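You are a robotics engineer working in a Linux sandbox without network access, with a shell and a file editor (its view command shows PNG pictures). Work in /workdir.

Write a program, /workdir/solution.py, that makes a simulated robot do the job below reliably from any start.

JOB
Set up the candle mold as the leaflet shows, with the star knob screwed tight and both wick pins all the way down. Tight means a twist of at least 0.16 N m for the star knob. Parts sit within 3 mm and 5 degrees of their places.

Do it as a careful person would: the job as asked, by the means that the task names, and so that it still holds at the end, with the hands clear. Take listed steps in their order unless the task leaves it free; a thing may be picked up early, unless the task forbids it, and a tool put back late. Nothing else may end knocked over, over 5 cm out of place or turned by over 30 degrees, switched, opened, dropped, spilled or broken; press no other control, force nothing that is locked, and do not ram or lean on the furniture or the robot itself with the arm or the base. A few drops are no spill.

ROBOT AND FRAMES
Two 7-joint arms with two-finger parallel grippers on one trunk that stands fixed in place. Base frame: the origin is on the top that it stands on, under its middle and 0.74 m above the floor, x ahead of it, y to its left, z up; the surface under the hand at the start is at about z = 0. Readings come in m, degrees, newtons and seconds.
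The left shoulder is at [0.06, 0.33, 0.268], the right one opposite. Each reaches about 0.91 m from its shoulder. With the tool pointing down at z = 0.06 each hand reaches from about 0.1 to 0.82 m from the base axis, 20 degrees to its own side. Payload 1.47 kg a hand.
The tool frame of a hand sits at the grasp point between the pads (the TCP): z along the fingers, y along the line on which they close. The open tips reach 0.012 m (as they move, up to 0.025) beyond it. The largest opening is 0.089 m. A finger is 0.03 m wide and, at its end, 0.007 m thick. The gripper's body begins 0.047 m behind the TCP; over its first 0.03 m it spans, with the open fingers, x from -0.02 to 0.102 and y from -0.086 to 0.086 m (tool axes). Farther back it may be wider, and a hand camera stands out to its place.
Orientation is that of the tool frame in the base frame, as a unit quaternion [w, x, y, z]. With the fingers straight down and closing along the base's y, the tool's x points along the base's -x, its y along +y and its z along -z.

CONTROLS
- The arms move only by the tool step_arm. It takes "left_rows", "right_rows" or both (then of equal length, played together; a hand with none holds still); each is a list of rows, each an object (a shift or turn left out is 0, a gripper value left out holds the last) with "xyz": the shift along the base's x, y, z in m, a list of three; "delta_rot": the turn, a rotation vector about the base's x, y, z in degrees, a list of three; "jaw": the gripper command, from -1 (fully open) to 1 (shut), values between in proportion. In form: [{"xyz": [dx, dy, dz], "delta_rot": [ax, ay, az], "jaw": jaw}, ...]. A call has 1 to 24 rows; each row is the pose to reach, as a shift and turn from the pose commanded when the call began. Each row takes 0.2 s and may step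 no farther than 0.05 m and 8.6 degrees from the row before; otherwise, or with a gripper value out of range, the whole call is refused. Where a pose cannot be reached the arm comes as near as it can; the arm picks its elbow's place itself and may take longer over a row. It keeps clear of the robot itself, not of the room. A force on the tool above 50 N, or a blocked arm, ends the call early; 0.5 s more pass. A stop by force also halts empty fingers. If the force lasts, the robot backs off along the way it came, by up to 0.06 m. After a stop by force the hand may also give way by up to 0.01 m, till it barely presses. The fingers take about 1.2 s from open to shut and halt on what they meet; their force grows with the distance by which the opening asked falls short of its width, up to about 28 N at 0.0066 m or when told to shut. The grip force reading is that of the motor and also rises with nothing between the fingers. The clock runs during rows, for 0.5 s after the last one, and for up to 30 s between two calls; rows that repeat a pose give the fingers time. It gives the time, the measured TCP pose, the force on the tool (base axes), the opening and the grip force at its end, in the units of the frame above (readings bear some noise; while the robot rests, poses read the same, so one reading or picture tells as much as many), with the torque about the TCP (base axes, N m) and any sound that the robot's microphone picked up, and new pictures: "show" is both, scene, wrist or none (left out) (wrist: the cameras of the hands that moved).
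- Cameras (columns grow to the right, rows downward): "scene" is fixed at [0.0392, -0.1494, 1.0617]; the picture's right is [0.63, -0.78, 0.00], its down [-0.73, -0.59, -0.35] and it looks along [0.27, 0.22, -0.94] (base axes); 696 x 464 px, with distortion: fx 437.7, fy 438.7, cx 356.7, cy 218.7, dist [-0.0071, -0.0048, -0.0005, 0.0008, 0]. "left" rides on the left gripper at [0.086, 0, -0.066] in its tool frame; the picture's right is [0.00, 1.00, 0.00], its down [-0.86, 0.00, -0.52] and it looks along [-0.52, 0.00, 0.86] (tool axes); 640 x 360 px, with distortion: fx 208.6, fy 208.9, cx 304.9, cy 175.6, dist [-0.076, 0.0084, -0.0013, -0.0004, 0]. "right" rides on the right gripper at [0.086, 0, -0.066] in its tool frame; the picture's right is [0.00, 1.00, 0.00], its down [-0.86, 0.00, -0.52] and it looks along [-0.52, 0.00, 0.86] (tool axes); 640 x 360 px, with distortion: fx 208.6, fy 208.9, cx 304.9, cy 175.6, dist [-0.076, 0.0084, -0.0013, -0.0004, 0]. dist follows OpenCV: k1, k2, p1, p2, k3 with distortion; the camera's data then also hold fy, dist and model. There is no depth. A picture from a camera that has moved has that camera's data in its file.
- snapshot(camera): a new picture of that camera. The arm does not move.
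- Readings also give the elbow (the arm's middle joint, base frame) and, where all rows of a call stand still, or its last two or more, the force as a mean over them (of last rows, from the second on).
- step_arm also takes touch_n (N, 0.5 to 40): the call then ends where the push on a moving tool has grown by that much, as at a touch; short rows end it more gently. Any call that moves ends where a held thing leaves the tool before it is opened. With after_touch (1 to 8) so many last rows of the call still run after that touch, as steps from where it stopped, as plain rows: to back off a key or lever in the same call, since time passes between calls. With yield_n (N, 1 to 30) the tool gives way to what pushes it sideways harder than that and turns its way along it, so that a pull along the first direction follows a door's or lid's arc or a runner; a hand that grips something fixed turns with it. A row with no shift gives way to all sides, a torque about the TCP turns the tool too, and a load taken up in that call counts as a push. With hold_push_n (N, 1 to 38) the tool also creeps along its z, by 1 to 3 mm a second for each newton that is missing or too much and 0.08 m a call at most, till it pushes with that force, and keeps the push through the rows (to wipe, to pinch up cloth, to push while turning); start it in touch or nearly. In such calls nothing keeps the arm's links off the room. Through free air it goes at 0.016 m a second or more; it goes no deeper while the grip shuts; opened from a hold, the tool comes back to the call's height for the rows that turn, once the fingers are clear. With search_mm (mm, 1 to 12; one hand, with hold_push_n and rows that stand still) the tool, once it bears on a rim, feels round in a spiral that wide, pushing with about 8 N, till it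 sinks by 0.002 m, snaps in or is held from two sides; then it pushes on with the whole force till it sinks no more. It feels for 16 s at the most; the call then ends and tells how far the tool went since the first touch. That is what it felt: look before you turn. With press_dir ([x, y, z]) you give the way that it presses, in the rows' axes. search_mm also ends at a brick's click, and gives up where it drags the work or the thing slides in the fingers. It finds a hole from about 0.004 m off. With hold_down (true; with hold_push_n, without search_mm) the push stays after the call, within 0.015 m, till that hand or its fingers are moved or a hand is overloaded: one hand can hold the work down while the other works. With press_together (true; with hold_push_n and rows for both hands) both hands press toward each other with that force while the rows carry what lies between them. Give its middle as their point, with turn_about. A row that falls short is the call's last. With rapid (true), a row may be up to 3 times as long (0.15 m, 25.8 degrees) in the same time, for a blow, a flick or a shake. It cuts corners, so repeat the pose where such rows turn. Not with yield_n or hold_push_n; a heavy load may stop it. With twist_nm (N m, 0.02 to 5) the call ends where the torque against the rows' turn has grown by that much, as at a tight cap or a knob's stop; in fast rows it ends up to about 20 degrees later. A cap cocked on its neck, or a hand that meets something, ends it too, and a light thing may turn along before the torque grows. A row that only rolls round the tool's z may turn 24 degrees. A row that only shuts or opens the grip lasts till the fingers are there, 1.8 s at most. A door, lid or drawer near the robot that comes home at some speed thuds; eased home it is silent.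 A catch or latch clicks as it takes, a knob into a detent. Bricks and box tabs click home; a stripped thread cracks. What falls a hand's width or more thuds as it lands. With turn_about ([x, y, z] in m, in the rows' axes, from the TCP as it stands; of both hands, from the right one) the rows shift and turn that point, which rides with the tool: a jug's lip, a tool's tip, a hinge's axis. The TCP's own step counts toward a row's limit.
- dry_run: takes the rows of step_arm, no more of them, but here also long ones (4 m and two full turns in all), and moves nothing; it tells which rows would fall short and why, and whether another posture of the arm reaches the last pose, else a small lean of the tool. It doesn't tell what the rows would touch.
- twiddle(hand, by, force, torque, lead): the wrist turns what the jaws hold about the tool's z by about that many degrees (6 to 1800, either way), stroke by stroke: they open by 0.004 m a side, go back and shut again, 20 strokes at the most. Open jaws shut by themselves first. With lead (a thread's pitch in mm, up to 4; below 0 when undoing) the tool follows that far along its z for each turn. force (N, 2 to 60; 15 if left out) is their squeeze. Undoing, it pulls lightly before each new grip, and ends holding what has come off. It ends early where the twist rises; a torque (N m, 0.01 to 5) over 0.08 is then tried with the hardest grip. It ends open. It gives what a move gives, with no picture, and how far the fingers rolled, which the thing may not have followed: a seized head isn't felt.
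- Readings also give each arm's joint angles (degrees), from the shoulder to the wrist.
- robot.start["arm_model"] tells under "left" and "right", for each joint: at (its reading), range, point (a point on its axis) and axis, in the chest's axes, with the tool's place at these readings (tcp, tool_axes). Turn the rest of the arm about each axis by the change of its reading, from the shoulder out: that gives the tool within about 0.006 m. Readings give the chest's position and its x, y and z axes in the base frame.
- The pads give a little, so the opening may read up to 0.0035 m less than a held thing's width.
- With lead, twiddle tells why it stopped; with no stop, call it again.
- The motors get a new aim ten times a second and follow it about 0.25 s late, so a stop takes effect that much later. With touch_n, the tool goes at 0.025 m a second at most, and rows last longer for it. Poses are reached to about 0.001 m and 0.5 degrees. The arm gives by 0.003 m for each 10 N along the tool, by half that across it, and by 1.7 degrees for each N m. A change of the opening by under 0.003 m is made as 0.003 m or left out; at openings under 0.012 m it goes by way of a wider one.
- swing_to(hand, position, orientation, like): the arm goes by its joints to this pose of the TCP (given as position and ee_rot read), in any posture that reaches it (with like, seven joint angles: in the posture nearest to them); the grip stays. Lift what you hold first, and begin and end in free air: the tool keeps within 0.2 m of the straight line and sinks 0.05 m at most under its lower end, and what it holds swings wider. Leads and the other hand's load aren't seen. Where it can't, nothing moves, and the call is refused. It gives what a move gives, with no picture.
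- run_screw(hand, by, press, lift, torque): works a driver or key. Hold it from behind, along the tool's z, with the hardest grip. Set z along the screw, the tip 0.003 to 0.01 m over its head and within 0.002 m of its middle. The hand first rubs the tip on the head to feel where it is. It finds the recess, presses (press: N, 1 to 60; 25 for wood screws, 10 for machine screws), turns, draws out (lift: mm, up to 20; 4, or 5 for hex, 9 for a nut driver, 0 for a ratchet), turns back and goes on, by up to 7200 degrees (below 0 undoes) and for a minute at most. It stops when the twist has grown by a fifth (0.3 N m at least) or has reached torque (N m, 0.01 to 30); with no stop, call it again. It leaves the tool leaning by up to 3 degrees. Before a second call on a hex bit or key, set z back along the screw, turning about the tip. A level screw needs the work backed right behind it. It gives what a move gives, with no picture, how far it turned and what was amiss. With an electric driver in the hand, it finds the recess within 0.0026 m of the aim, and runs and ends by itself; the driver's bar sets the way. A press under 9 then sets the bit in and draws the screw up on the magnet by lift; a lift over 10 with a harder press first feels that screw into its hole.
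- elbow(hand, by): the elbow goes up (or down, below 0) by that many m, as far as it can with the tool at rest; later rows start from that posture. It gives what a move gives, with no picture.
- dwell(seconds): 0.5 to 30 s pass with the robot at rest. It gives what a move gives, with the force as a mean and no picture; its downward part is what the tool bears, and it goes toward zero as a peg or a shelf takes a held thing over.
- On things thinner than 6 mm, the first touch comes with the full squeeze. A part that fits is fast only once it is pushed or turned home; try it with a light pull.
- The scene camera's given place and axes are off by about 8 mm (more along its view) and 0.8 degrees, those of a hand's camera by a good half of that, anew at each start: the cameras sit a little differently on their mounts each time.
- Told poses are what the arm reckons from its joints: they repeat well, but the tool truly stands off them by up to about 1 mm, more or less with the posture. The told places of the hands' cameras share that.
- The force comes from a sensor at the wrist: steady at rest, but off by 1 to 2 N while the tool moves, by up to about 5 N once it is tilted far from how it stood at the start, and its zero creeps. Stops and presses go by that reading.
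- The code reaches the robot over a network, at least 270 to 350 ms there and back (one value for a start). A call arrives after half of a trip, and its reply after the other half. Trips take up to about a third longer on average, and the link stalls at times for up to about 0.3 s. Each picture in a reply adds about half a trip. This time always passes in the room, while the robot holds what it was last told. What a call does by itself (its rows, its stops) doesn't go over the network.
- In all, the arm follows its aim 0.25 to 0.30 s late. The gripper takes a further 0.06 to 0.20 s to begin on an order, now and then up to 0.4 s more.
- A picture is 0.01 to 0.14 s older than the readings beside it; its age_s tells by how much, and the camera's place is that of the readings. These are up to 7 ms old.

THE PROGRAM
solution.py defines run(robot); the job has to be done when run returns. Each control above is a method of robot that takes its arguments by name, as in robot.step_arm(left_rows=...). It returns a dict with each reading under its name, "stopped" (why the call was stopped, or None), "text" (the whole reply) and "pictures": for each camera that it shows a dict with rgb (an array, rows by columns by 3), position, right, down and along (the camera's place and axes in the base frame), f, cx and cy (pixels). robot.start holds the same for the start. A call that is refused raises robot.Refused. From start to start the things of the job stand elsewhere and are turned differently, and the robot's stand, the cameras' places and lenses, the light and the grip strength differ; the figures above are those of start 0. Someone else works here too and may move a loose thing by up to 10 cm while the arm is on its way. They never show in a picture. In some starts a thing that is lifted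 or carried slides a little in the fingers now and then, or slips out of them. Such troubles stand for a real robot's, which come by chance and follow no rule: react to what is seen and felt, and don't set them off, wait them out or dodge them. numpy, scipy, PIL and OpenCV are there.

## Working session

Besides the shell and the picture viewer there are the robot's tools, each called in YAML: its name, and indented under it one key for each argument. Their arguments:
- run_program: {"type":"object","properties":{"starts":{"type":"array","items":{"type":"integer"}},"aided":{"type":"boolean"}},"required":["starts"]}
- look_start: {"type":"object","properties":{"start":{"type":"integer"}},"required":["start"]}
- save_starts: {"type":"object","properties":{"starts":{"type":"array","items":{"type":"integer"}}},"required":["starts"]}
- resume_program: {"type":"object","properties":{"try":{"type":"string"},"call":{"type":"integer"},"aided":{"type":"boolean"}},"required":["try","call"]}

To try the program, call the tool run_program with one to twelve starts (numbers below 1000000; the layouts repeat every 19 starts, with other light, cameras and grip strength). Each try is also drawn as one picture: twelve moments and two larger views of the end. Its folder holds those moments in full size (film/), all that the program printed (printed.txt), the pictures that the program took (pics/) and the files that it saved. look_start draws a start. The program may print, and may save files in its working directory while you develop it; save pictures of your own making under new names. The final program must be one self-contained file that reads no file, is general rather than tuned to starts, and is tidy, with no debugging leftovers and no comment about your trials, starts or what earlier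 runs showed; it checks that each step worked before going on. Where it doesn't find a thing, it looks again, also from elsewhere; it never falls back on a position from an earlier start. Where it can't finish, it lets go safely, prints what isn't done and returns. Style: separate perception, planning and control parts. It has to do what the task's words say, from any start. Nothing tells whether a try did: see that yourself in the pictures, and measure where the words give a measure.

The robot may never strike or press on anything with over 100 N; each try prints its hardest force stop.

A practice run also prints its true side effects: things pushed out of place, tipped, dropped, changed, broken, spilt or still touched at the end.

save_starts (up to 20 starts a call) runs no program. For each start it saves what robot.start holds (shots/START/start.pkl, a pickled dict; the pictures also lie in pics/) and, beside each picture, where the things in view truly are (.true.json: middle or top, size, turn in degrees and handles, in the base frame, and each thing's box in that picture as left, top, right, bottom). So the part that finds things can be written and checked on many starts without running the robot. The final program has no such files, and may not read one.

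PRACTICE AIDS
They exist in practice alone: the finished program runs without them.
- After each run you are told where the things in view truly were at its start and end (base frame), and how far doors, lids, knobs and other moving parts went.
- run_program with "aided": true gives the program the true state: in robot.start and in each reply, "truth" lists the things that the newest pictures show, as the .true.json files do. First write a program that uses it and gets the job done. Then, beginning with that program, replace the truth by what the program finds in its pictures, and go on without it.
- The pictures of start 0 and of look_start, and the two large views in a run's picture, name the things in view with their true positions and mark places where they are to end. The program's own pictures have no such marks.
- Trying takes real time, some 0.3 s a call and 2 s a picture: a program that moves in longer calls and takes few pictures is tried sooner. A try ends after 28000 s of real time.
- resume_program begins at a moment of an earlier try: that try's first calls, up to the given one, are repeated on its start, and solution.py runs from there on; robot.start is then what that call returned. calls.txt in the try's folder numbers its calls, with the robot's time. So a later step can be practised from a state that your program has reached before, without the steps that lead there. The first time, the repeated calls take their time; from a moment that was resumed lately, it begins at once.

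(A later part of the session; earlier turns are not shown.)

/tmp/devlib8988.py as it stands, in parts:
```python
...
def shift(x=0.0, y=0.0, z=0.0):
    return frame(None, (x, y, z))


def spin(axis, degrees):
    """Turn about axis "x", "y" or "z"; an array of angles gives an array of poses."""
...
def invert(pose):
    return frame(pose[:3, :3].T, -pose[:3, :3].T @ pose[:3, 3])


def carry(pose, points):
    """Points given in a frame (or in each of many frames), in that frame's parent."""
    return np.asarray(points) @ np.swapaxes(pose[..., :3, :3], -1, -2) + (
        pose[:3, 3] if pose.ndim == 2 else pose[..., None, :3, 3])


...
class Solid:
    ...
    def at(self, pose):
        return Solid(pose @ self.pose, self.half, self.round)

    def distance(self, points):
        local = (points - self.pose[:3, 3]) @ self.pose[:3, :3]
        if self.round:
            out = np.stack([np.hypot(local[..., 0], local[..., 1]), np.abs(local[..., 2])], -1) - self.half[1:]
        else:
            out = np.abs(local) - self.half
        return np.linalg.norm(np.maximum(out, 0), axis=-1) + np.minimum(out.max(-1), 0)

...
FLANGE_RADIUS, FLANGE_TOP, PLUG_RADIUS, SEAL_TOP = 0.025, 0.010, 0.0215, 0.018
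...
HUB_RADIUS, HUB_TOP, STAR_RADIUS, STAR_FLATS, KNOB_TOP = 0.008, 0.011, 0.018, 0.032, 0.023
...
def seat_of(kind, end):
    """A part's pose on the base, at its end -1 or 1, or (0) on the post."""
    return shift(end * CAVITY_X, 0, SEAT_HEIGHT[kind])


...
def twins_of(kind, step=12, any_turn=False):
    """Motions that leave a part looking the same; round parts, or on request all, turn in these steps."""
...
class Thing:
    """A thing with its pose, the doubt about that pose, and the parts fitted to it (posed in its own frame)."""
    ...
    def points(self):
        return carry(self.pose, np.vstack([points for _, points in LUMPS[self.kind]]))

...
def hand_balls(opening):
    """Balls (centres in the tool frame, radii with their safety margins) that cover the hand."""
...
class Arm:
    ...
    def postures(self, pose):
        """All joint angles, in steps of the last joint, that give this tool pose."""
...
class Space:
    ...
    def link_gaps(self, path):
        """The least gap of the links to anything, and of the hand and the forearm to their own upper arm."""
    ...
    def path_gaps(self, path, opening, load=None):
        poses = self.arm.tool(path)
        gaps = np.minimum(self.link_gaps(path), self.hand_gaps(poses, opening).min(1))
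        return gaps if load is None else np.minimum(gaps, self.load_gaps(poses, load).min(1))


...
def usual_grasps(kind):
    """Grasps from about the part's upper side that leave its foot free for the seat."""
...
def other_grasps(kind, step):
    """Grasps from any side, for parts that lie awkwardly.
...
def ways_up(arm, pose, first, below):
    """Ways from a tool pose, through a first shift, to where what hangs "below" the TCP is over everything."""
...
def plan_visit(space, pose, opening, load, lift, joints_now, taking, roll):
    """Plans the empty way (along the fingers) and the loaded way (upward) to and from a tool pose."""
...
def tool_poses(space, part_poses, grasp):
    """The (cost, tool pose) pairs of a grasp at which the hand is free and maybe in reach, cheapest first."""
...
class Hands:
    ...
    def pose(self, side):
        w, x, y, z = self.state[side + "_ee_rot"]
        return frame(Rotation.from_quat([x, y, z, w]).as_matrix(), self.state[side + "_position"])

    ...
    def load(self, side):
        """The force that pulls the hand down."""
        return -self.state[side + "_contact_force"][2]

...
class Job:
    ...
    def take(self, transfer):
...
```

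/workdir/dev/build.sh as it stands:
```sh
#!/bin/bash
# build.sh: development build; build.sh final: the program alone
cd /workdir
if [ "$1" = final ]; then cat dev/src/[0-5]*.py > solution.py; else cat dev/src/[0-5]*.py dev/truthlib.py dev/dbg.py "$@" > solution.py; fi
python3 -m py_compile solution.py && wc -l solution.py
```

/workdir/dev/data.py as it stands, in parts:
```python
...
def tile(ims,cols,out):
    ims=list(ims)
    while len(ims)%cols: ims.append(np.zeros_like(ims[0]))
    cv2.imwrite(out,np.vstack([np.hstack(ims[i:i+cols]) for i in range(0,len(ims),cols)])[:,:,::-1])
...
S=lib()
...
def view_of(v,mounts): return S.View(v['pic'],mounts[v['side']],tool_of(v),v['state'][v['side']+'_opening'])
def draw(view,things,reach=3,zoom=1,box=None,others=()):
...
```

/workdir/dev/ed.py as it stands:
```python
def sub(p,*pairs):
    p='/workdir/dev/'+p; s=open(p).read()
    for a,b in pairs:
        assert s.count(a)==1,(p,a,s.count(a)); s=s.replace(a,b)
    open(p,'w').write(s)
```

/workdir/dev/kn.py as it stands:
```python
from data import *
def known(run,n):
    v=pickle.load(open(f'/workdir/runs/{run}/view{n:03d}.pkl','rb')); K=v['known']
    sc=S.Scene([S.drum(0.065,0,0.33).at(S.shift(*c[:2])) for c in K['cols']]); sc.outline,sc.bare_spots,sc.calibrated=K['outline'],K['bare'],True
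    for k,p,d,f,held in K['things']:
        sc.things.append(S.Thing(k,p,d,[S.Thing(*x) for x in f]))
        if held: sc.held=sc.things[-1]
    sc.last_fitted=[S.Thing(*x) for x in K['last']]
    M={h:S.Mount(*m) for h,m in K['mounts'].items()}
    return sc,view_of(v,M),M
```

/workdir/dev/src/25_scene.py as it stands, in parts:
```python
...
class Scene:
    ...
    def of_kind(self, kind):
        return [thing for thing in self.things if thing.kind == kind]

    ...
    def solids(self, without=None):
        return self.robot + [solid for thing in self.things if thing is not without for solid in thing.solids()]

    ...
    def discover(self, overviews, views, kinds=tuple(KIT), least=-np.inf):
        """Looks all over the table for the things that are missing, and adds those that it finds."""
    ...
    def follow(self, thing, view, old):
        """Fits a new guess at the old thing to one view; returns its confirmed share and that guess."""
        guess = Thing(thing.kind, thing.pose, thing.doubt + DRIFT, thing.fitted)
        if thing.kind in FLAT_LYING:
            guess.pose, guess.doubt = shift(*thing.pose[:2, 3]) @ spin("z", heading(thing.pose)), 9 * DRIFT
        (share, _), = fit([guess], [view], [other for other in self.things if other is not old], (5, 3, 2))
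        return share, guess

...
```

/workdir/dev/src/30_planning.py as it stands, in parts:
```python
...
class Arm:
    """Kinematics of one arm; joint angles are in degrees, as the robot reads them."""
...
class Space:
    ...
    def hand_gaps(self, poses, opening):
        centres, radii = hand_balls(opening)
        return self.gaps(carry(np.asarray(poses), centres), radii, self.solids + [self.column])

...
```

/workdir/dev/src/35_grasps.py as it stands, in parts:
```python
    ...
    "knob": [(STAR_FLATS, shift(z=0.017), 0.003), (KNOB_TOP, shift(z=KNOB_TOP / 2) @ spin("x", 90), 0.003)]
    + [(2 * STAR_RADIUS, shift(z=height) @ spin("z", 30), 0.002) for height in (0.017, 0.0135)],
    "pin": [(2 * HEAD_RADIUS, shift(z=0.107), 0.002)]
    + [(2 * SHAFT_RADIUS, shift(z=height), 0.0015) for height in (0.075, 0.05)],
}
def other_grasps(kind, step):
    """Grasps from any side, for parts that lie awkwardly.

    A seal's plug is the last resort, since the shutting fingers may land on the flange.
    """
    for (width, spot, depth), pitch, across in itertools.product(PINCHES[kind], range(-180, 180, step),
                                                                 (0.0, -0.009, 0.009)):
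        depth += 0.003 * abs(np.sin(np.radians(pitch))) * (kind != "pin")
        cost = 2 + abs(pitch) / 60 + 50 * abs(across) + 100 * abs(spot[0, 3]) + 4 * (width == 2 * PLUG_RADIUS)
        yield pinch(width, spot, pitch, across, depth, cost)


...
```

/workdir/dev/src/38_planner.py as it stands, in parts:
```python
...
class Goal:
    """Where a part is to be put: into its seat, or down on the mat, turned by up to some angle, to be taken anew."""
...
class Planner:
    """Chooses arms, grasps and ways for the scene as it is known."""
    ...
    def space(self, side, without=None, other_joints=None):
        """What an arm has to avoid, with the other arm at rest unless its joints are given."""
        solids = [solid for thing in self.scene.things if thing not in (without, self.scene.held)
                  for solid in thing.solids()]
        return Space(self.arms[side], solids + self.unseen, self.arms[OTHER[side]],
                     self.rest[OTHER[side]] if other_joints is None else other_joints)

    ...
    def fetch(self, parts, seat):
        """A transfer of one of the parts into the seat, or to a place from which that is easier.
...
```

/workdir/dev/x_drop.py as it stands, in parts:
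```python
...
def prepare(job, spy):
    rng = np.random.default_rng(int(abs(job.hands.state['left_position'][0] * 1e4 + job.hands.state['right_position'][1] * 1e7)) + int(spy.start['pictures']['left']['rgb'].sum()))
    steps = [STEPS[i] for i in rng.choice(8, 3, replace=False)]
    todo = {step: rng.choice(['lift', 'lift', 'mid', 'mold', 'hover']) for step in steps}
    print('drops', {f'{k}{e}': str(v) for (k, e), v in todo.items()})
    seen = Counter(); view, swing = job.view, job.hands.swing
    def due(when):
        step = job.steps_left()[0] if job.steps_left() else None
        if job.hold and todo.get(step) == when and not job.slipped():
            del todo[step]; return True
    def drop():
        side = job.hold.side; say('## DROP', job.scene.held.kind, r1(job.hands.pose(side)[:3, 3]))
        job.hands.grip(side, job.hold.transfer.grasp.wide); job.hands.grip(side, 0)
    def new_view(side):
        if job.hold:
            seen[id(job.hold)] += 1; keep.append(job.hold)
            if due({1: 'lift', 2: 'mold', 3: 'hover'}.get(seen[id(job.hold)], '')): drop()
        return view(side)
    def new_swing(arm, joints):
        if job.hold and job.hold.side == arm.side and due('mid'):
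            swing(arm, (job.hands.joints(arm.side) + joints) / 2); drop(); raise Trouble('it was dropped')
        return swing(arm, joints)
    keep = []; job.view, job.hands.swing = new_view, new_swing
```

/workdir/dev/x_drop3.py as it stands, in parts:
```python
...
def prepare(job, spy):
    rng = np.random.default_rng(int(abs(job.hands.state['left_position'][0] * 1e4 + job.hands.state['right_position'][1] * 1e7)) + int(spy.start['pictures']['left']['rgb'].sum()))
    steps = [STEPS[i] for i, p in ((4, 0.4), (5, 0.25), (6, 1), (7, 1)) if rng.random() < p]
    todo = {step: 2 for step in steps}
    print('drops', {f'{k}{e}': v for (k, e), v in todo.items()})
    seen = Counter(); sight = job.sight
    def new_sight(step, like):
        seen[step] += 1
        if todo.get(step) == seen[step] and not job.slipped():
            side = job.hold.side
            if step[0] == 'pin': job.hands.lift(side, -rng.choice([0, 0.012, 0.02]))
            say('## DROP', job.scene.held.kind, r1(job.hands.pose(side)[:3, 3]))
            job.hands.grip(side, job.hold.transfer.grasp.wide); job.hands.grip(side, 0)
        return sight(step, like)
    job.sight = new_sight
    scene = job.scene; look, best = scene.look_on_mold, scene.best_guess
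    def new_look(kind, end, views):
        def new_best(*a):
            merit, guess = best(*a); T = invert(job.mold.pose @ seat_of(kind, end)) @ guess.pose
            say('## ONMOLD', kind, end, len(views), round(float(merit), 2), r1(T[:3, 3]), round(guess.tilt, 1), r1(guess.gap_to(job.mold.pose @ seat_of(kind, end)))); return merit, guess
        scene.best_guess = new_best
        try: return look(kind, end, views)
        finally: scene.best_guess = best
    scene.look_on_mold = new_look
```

View /tmp/b.png

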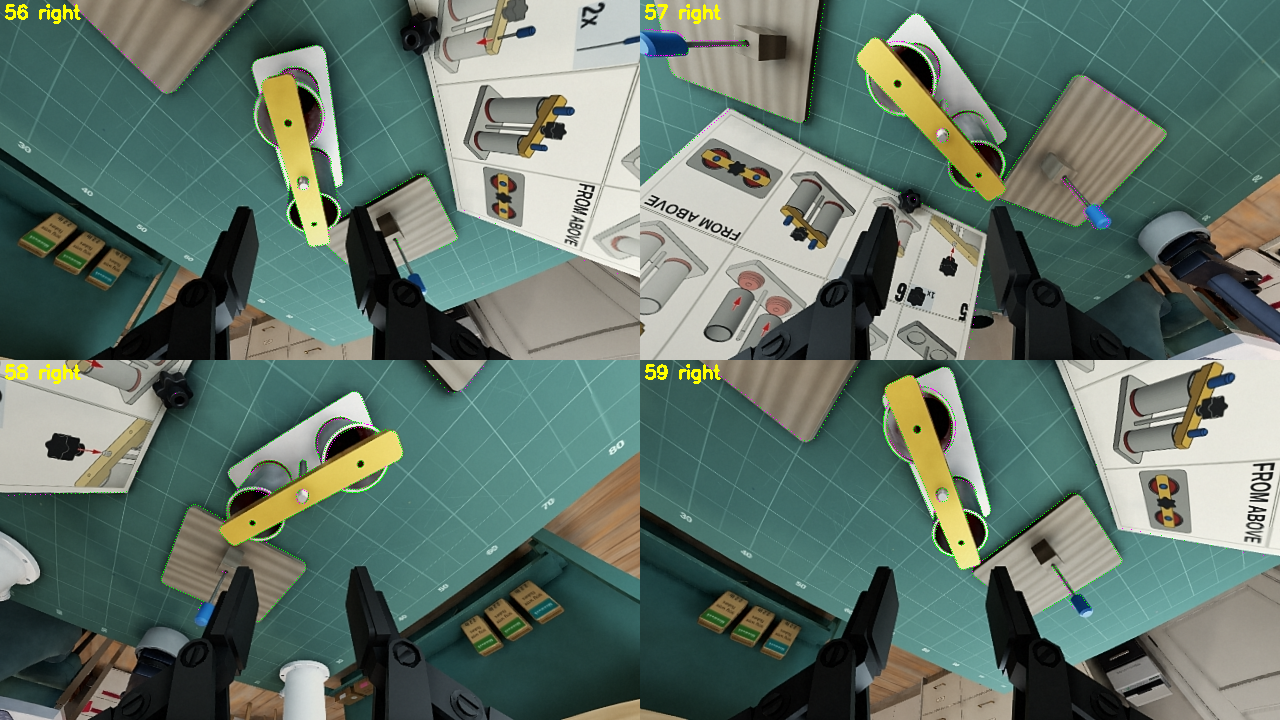

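```bash
cd /workdir/dev; sed -n 1,60p src/30_planning.py; cat > z23.py <<'E'
from kn import *
import time
from collections import Counter
def planner(run,sc,n):
    start=pickle.load(open('/workdir/shots/%d/start.pkl'%(int(run.split('start')[1])%19),'rb'))
    arms={h:S.Arm(h,start) for h in S.SIDES}; st=pickle.load(open(f'/workdir/runs/{run}/view{n:03d}.pkl','rb'))['state']
    return S.Planner(arms,sc,lambda h:np.array(st[h+'_joint angles']))
if __name__=='__main__':
    run='044_start218'
    sc,w,M=known(run,60); W=[view_of(pickle.load(open(f'/workdir/runs/{run}/view{m:03d}.pkl','rb')),M) for m in (56,57,58,59)]
    sc.discover(W,W,['knob']); k=sc.of_kind('knob')[0]; L=sc.of_kind('leaflet')[0]
    T=S.invert(L.pose)@k.pose; print(k.middle,k.tilt,'in leaflet',S.carry(S.invert(L.pose),k.middle),T[:3,2],'depth',min(s.distance(k.points()).min() for s in L.solids()))
    P=planner(run,sc,60); space=P.space('right',k); names=['table','other']+[t.kind+str(i) for t in sc.things if t is not k for i,s in enumerate(t.solids())]+['mast']*3+['col','col']
    res=[]
    for g in [*S.usual_grasps('knob'),*S.other_grasps('knob',5)]:
        poses=k.pose@S.twins_of('knob')@g.pose; poses=poses[poses[:,2,2]<-0.3]
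        if len(poses):
            G=np.minimum(space.hand_gaps(poses,g.wide),space.hand_gaps(poses,g.width))
            for p,r in zip(poses,G): res.append((r.min(),names[r.argmin()],g.width,g.pitch,p[:3,2].round(2),p[:3,0].round(2),np.sort(r)[:3].round(4)))
    for r in sorted(res,key=lambda r:-r[0])[:12]: print(r)
    im=[draw(w,[k],zoom=6,box=(k.middle,35,30)) for w in W[:3]]; tile(im,3,'/tmp/b.png')
E
OMP_NUM_THREADS=1 python3 z23.py
```

```text
# ======================================================================================================
# Planning
# ======================================================================================================

UPPER_ARM = np.array([0.0525, 0.0, 0.293])
FOREARM = np.array([-0.0775, 0.0, 0.3425])
WRIST_TO_TCP = np.array([-0.076, 0.0, 0.247])
TOOL_FLIP = np.diag([-1.0, -1.0, 1.0])
LEAST_ELBOW_BEND = 33.0
FAR = 0.03
ARM_ROOM = box(1.1, 1.3, 0, 0.75, x=0.35)

# Rows of balls that cover the right arm, with the bridges beside its joints; the left arm is its mirror image.
# Each is (the joint that carries it, its ends as seen from the shoulder, elbow or wrist, how many balls, radius).
LINKS = [(1, (0, 0.08, 0), (0, 0.08, 0.13), 3, 0.06), (2, UPPER_ARM / 4, UPPER_ARM, 4, 0.075),
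         (3, (0, -0.085, 0), (-0.0775, -0.085, 0.1), 3, 0.062), (3, (-0.039, 0, 0.051), (-0.0775, 0, 0.103), 2, 0.07),
         (4, (0, 0, -0.192), (0, 0, 0), 5, 0.064), (4, (0, -0.078, -0.065), (0, -0.078, 0), 3, 0.053),
         (5, (-0.038, 0, 0), (-0.076, 0, 0), 2, 0.058), (5, (-0.076, 0, 0.038), (-0.076, 0, 0.077), 2, 0.058)]
LINK_JOINTS, LINK_RADII = (np.repeat([link[i] for link in LINKS], [link[3] for link in LINKS]) for i in (0, 4))


def rot(axis, radians):
    return spin(axis, np.degrees(radians))[..., :3, :3]


def hand_balls(opening):
    """Balls (centres in the tool frame, radii with their safety margins) that cover the hand."""
    pad, tip = opening / 2, tip_reach(opening)
    swing = np.arcsin((pad - 0.009) / 0.055) + np.radians(27)
    pivot = np.array([0, 0.035, -0.091])
    knuckle = pivot + 0.049 * np.array([0, np.sin(swing), np.cos(swing)])
    across = np.linspace(-0.0145, 0.0145, 7)
    finger = [(lattice(across, (pad + 0.0005, pad + 0.0065), (tip - 0.0005, tip - 0.006)), 0.002),
              (lattice(across, (pad + 0.0005, pad + 0.0125), tip - np.array([0.013, 0.021, 0.029])), 0.003),
              (lattice((-0.009, 0, 0.009), (pad + 0.009,), tip - np.array([0.038, 0.048])), 0.012),
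              (np.linspace([0, pad + 0.011, tip - 0.046], knuckle, 5), 0.013),
              (np.linspace(knuckle, pivot, 4)[1:3], 0.013)]
    body = [(lattice((-0.008, 0.008), np.linspace(-0.04, 0.04, 7), (-0.059, -0.075)), 0.017),
            (lattice((-0.005, 0.005), np.linspace(-0.03, 0.03, 5), (-0.097,)), 0.027),
            (lattice((0,), (-0.018, 0, 0.018), (-0.122, -0.145)), 0.041),
            (lattice((-0.045, -0.034), (-0.008, 0.008), (-0.092, -0.106, -0.12)), 0.017),
            (np.linspace([0.035, 0, -0.122], [0.08, 0, -0.092], 6), 0.012),
            (lattice((0.085, 0.101), (-0.007, 0.007), (-0.069, -0.087)), 0.021)]
    groups = finger + [(centres * (1, -1, 1), radius) for centres, radius in finger] + body
    return (np.vstack([centres for centres, _ in groups]),
            np.concatenate([np.full(len(centres), radius) for centres, radius in groups]))


class Arm:
    """Kinematics of one arm; joint angles are in degrees, as the robot reads them."""

    def __init__(self, side, start):
        model = start["arm_model"][side]
        self.side = side
        self.shoulder = np.array(model["point"][0]) + start["chest position"]
        self.signs = np.where(np.arange(7) % 2, 1.0, np.sign(model["axis"][0][2]))
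        self.low, self.high = np.array(model["range"]).T + [[6.0], [-6.0]]
        self.low[3] = LEAST_ELBOW_BEND
[0.4774 0.1063 0.0158] 122.50298826800592 in leaflet [-0.0559 -0.0064  0.0152] [ 0.0596  0.8423 -0.5357] depth 0.000566015810623382
(np.float64(-0.0032336318473724507), 'base6', 0.036, -115, array([-0.04, -0.12, -0.99]), array([-0.22, -0.97,  0.13]), array([-0.0032, -0.0015,  0.    ]))
(np.float64(-0.003864762345021793), 'leaflet0', 0.036, 145, array([ 0.07,  0.38, -0.92]), array([0.21, 0.9 , 0.38]), array([-0.0039, -0.0034,  0.001 ]))
(np.float64(-0.004356725042004737), 'base6', 0.036, 145, array([ 0.07,  0.38, -0.92]), array([0.21, 0.9 , 0.38]), array([-0.0044, -0.0004,  0.0009]))
(np.float64(-0.004842920178114614), 'base6', 0.032, -115, array([-0.47,  0.04, -0.88]), array([-0.42, -0.89,  0.18]), array([-0.0048, -0.0037, -0.0027]))
(np.float64(-0.004999539093673002), 'leaflet0', 0.036, -115, array([-0.04, -0.12, -0.99]), array([-0.22, -0.97,  0.13]), array([-0.005 , -0.003 , -0.0015]))
(np.float64(-0.005607969978065629), 'leaflet0', 0.036, 150, array([ 0.09,  0.45, -0.89]), array([0.2 , 0.86, 0.46]), array([-0.0056, -0.0054, -0.0004]))
(np.float64(-0.006193042908975157), 'leaflet0', 0.036, 145, array([ 0.07,  0.38, -0.92]), array([0.21, 0.9 , 0.38]), array([-0.0062,  0.004 ,  0.0042]))
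(np.float64(-0.006724866408387901), 'table', 0.032, 150, array([-0.14,  0.54, -0.83]), array([0.61, 0.71, 0.36]), array([-0.0067, -0.0067, -0.0048]))
(np.float64(-0.007096137744231125), 'leaflet0', 0.032, -115, array([ 0.42, -0.16, -0.89]), array([-0.01, -0.98,  0.18]), array([-0.0071, -0.0059, -0.0052]))
(np.float64(-0.007316945585944093), 'leaflet0', 0.036, 150, array([ 0.09,  0.45, -0.89]), array([0.2 , 0.86, 0.46]), array([-0.0073,  0.0015,  0.0047]))
(np.float64(-0.007374695110538277), 'base6', 0.036, 150, array([ 0.09,  0.45, -0.89]), array([0.2 , 0.86, 0.46]), array([-0.0074, -0.0027, -0.0021]))
(np.float64(-0.0076651214333221425), 'leaflet0', 0.032, 145, array([-0.2 ,  0.48, -0.86]), array([0.6 , 0.75, 0.28]), array([-0.0077, -0.0059, -0.0035]))
```

View /tmp/b.png

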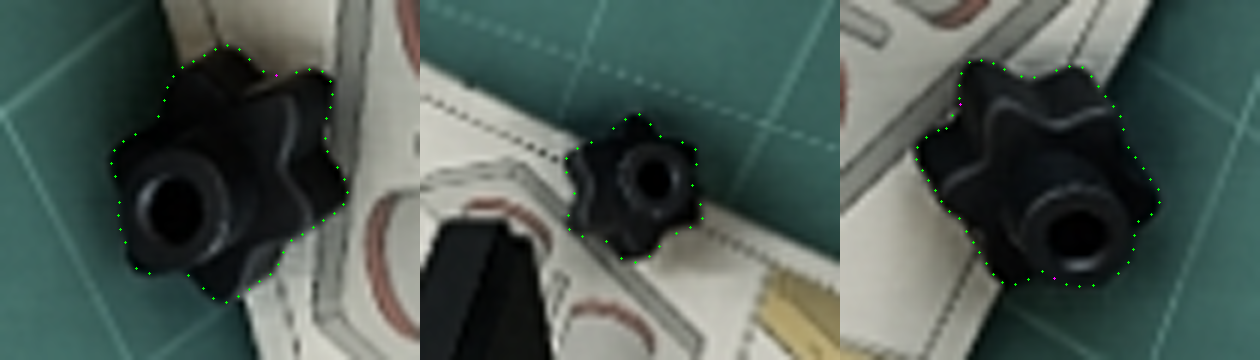

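```bash
cd /workdir/dev; python3 - <<'E'
from ed import sub
sub('src/35_grasps.py',('''    + [(2 * STAR_RADIUS, shift(z=height) @ spin("z", 30), 0.002) for height in (0.017, 0.0135)],
''','''    + [(2 * STAR_RADIUS, shift(z=height) @ spin("z", 30), 0.002) for height in (0.017, 0.0135)]
    + [(2 * HUB_RADIUS, shift(z=0.003) @ spin("z", turn), 0.002) for turn in (0, 30)],
'''))
E
cat >> z23.py <<'E'
    t=time.time()
    T=P.fetch([k],S.Goal(sc.of_kind('base')[0].pose@S.seat_of('knob',0),True)); print(T.take.side,T.grasp.width,T.grasp.pitch,T.cost,T.goal.on_mold,T.goal.pose.round(2),time.time()-t)
E
OMP_NUM_THREADS=1 python3 z23.py
```

```text
[0.4774 0.1063 0.0158] 122.50298826800592 in leaflet [-0.0559 -0.0064  0.0152] [ 0.0596  0.8423 -0.5357] depth 0.000566015810623382
(np.float64(0.003801702003455615), 'leaflet0', 0.016, -110, array([-0.5 , -0.04, -0.86]), array([-0.38, -0.89,  0.26]), array([0.0038, 0.0051, 0.0062]))
(np.float64(0.0019064343737168407), 'leaflet0', 0.016, 145, array([-0.2 ,  0.48, -0.86]), array([0.6 , 0.75, 0.28]), array([0.0019, 0.0059, 0.0065]))
(np.float64(0.0007044691360555688), 'leaflet0', 0.016, -115, array([-0.04, -0.12, -0.99]), array([-0.22, -0.97,  0.13]), array([0.0007, 0.0015, 0.0016]))
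(np.float64(0.0006090984327837279), 'base7', 0.016, 135, array([-0.51,  0.53, -0.67]), array([ 0.77,  0.63, -0.09]), array([0.0006, 0.0007, 0.0015]))
(np.float64(0.0005837028818229152), 'leaflet0', 0.016, 140, array([-0.45,  0.59, -0.68]), array([ 0.81,  0.58, -0.03]), array([0.0006, 0.0014, 0.0024]))
(np.float64(-0.00029332685285832043), 'table', 0.016, -105, array([-0.83,  0.15, -0.54]), array([-0.41, -0.81,  0.41]), array([-0.0003,  0.0002,  0.0056]))
(np.float64(-0.0008717531243424108), 'base6', 0.016, 140, array([ 0.06,  0.3 , -0.95]), array([0.22, 0.93, 0.3 ]), array([-0.0009, -0.0008,  0.0058]))
(np.float64(-0.0010078768623327551), 'leaflet0', 0.016, 145, array([ 0.07,  0.38, -0.92]), array([0.21, 0.9 , 0.38]), array([-0.001 ,  0.0062,  0.0121]))
(np.float64(-0.0011303898885556343), 'leaflet0', 0.016, -110, array([-0.06, -0.21, -0.98]), array([-0.22, -0.95,  0.22]), array([-0.0011,  0.0067,  0.0102]))
(np.float64(-0.0013899677862586855), 'leaflet0', 0.016, 140, array([-0.25,  0.41, -0.88]), array([0.58, 0.79, 0.21]), array([-0.0014,  0.0056,  0.0073]))
(np.float64(-0.0014665236539697021), 'base6', 0.016, 140, array([-0.25,  0.41, -0.88]), array([0.58, 0.79, 0.21]), array([-0.0015,  0.0038,  0.0047]))
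(np.float64(-0.001673935768436375), 'base6', 0.016, -115, array([-0.47,  0.04, -0.88]), array([-0.42, -0.89,  0.18]), array([-0.0017,  0.0028,  0.0036]))Traceback (most recent call last):
  File "/workdir/dev/z23.py", line 23, in <module>
    T=P.fetch([k],S.Goal(sc.of_kind('base')[0].pose@S.seat_of('knob',0),True)); print(T.take.side,T.grasp.width,T.grasp.pitch,T.cost,T.goal.on_mold,T.goal.pose.round(2),time.time()-t)
  File "/tmp/devlib9028.py", line 1760, in fetch
    raise Stuck(f"no way was found to take the {parts[0].kind}")
devlib.Stuck: no way was found to take the knob
```

```bash
cd /workdir/dev; cat > z24.py <<'E'
from z23 import *
run='044_start218'
sc,w,M=known(run,60); W=[view_of(pickle.load(open(f'/workdir/runs/{run}/view{m:03d}.pkl','rb')),M) for m in (56,57,58,59)]
sc.discover(W,W,['knob']); k=sc.of_kind('knob')[0]; P=planner(run,sc,60)
for side in S.SIDES:
    space=P.space(side,k); arm=space.arm
    for g in S.other_grasps('knob',5):
        for c,pose in S.tool_poses(space,k.pose@S.twins_of('knob'),g):
            po=arm.postures(pose); lg=space.link_gaps(po) if len(po) else []
            load=S.Thing('knob',S.invert(g.pose)); cen,rad=S.hand_balls(g.wide)
            own=min((s.at(pose).distance(S.carry(pose,cen))-rad).min() for s in load.solids())
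            ways=[]
            if len(po) and lg.max()>0:
                j=po[lg.argmax()]
                for way in S.ways_up(arm,pose,-S.BACK_OFF*pose[:3,2],0.03):
                    p=arm.follow(j,way); ways.append(None if p is None else round(float(space.path_gaps(p,g.wide).min()),4))
            print(side,g.width,g.pitch,pose[:3,2].round(2),len(po),len(po) and lg.max().round(3),'own',own.round(4),ways,S.plan_visit(space,pose,g.wide,load,0.02,P.joints_of(side),True,0) is not None)
E
OMP_NUM_THREADS=1 python3 z24.py
```

```text
left 0.016 -110 [-0.5  -0.04 -0.86] 105 0.029 own -0.0004 [0.0038, 0.0038, 0.0038, 0.0038, 0.0038] False
left 0.016 145 [-0.2   0.48 -0.86] 103 0.029 own -0.0012 [0.0019, 0.0019, 0.0019, -0.044, 0.0019] False
left 0.016 -115 [-0.04 -0.12 -0.99] 216 0.029 own -0.0025 [0.0007, 0.0007, 0.0007, 0.0007, 0.0007] False
left 0.016 135 [-0.51  0.53 -0.67] 83 0.003 own -0.0 [None, None, None, None, None] False
left 0.016 140 [-0.45  0.59 -0.68] 86 0.004 own -0.0018 [None, 0.0006, 0.0006, 0.0006, None] False
right 0.016 -110 [-0.5  -0.04 -0.86] 63 0.029 own -0.0004 [None, None, None, None, None] False
right 0.016 145 [-0.2   0.48 -0.86] 147 0.029 own -0.0012 [0.0019, 0.0019, 0.0019, -0.0059, 0.0019] False
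right 0.016 -115 [-0.04 -0.12 -0.99] 68 0.029 own -0.0025 [0.0007, 0.0007, -0.0109, -0.0417, 0.0007] False
right 0.016 135 [-0.51  0.53 -0.67] 102 0.003 own -0.0 [0.0004, 0.0004, -0.0122, -0.0191, None] False
right 0.016 140 [-0.45  0.59 -0.68] 105 0.004 own -0.0018 [0.0006, 0.0006, -0.006, -0.0206, 0.0006] False
```

```bash
cd /workdir/dev; sed -i 's/(2 \* HUB_RADIUS, shift(z=0.003) @/(2 * HUB_RADIUS, shift(z=0.0015) @/' src/35_grasps.py; export OMP_NUM_THREADS=1; python3 z24.py; python3 z23.py | tail -5
```

```text
left 0.016 -110 [-0.5  -0.04 -0.86] 105 0.03 own 0.0011 [0.0043, 0.0043, 0.0043, 0.0043, 0.0043] True
left 0.016 140 [-0.25  0.41 -0.88] 101 0.03 own -0.0008 [0.0001, 0.0001, 0.0001, 0.0001, 0.0001] False
left 0.016 145 [-0.2   0.48 -0.86] 103 0.029 own 0.0001 [0.0034, 0.0034, 0.0023, -0.0445, 0.0034] True
left 0.016 -115 [-0.04 -0.12 -0.99] 220 0.03 own -0.0025 [0.0008, 0.0008, 0.0008, 0.0008, 0.0008] False
left 0.016 -110 [-0.06 -0.21 -0.98] 223 0.023 own 0.0011 [0.0004, 0.0004, 0.0004, 0.0004, 0.0004] True
left 0.016 -105 [-0.83  0.15 -0.54] 0 0 own 0.0012 [] False
left 0.016 140 [-0.45  0.59 -0.68] 86 0.004 own -0.0005 [None, 0.0021, 0.0021, 0.0021, None] False
left 0.016 145 [ 0.07  0.38 -0.92] 202 0.03 own 0.0001 [0.0005, 0.0005, 0.0005, 0.0005, None] True
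right 0.016 -110 [-0.5  -0.04 -0.86] 66 0.03 own 0.0011 [None, None, None, None, None] True
right 0.016 140 [-0.25  0.41 -0.88] 105 0.03 own -0.0008 [0.0001, 0.0001, 0.0001, -0.0094, 0.0001] False
right 0.016 145 [-0.2   0.48 -0.86] 152 0.029 own 0.0001 [0.0034, 0.0034, 0.0034, -0.0056, 0.0034] True
right 0.016 -115 [-0.04 -0.12 -0.99] 67 0.03 own -0.0025 [0.0008, 0.0008, -0.0099, -0.0396, 0.0008] False
right 0.016 -110 [-0.06 -0.21 -0.98] 66 0.023 own 0.0011 [0.0004, 0.0004, -0.0067, -0.0435, 0.0004] True
right 0.016 140 [-0.45  0.59 -0.68] 104 0.004 own -0.0005 [0.0021, 0.0021, -0.0069, -0.0203, 0.0021] False
right 0.016 145 [ 0.07  0.38 -0.92] 197 0.03 own 0.0001 [0.0005, 0.0005, 0.0005, 0.0005, 0.0005] True
(np.float64(-0.0017863805473320206), 'base6', 0.016, -115, array([-0.47,  0.04, -0.88]), array([-0.42, -0.89,  0.18]), array([-0.0018,  0.0016,  0.0051]))
right 0.016 -110 8.18272324193194 False [[-0.23 -0.34 -0.91  0.45]
 [-0.44 -0.8   0.41 -0.2 ]
 [-0.87  0.5   0.03  0.02]
 [ 0.    0.    0.    1.  ]] 10.973680257797241
```

```bash
cd /workdir/dev; python3 - <<'E'
from ed import sub
sub('src/35_grasps.py',('''    A seal's plug is the last resort, since the shutting fingers may land on the flange.
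''','''    A seal's plug and the knob's hub are the last resort, since the fingers get little hold on them.
'''),('''        cost = 2 + abs(pitch) / 60 + 50 * abs(across) + 100 * abs(spot[0, 3]) + 4 * (width == 2 * PLUG_RADIUS)
''','''        last_resort = width in (2 * PLUG_RADIUS, 2 * HUB_RADIUS)
        cost = 2 + abs(pitch) / 60 + 50 * abs(across) + 100 * abs(spot[0, 3]) + 4 * last_resort
'''))
E
python3 - <<'E'
s=open('/workdir/dev/x_drop3.py').read()
log=s[s.index("    scene = job.scene; look"):]
open('/workdir/dev/x_drop4.py','w').write(open('/workdir/dev/x_drop.py').read().replace("rng.choice(8, 3, replace=False)","rng.choice(8, 2, replace=False)")+log)
E
cd ..; dev/build.sh dev/x_drop4.py
```

```text
2417 solution.py
```

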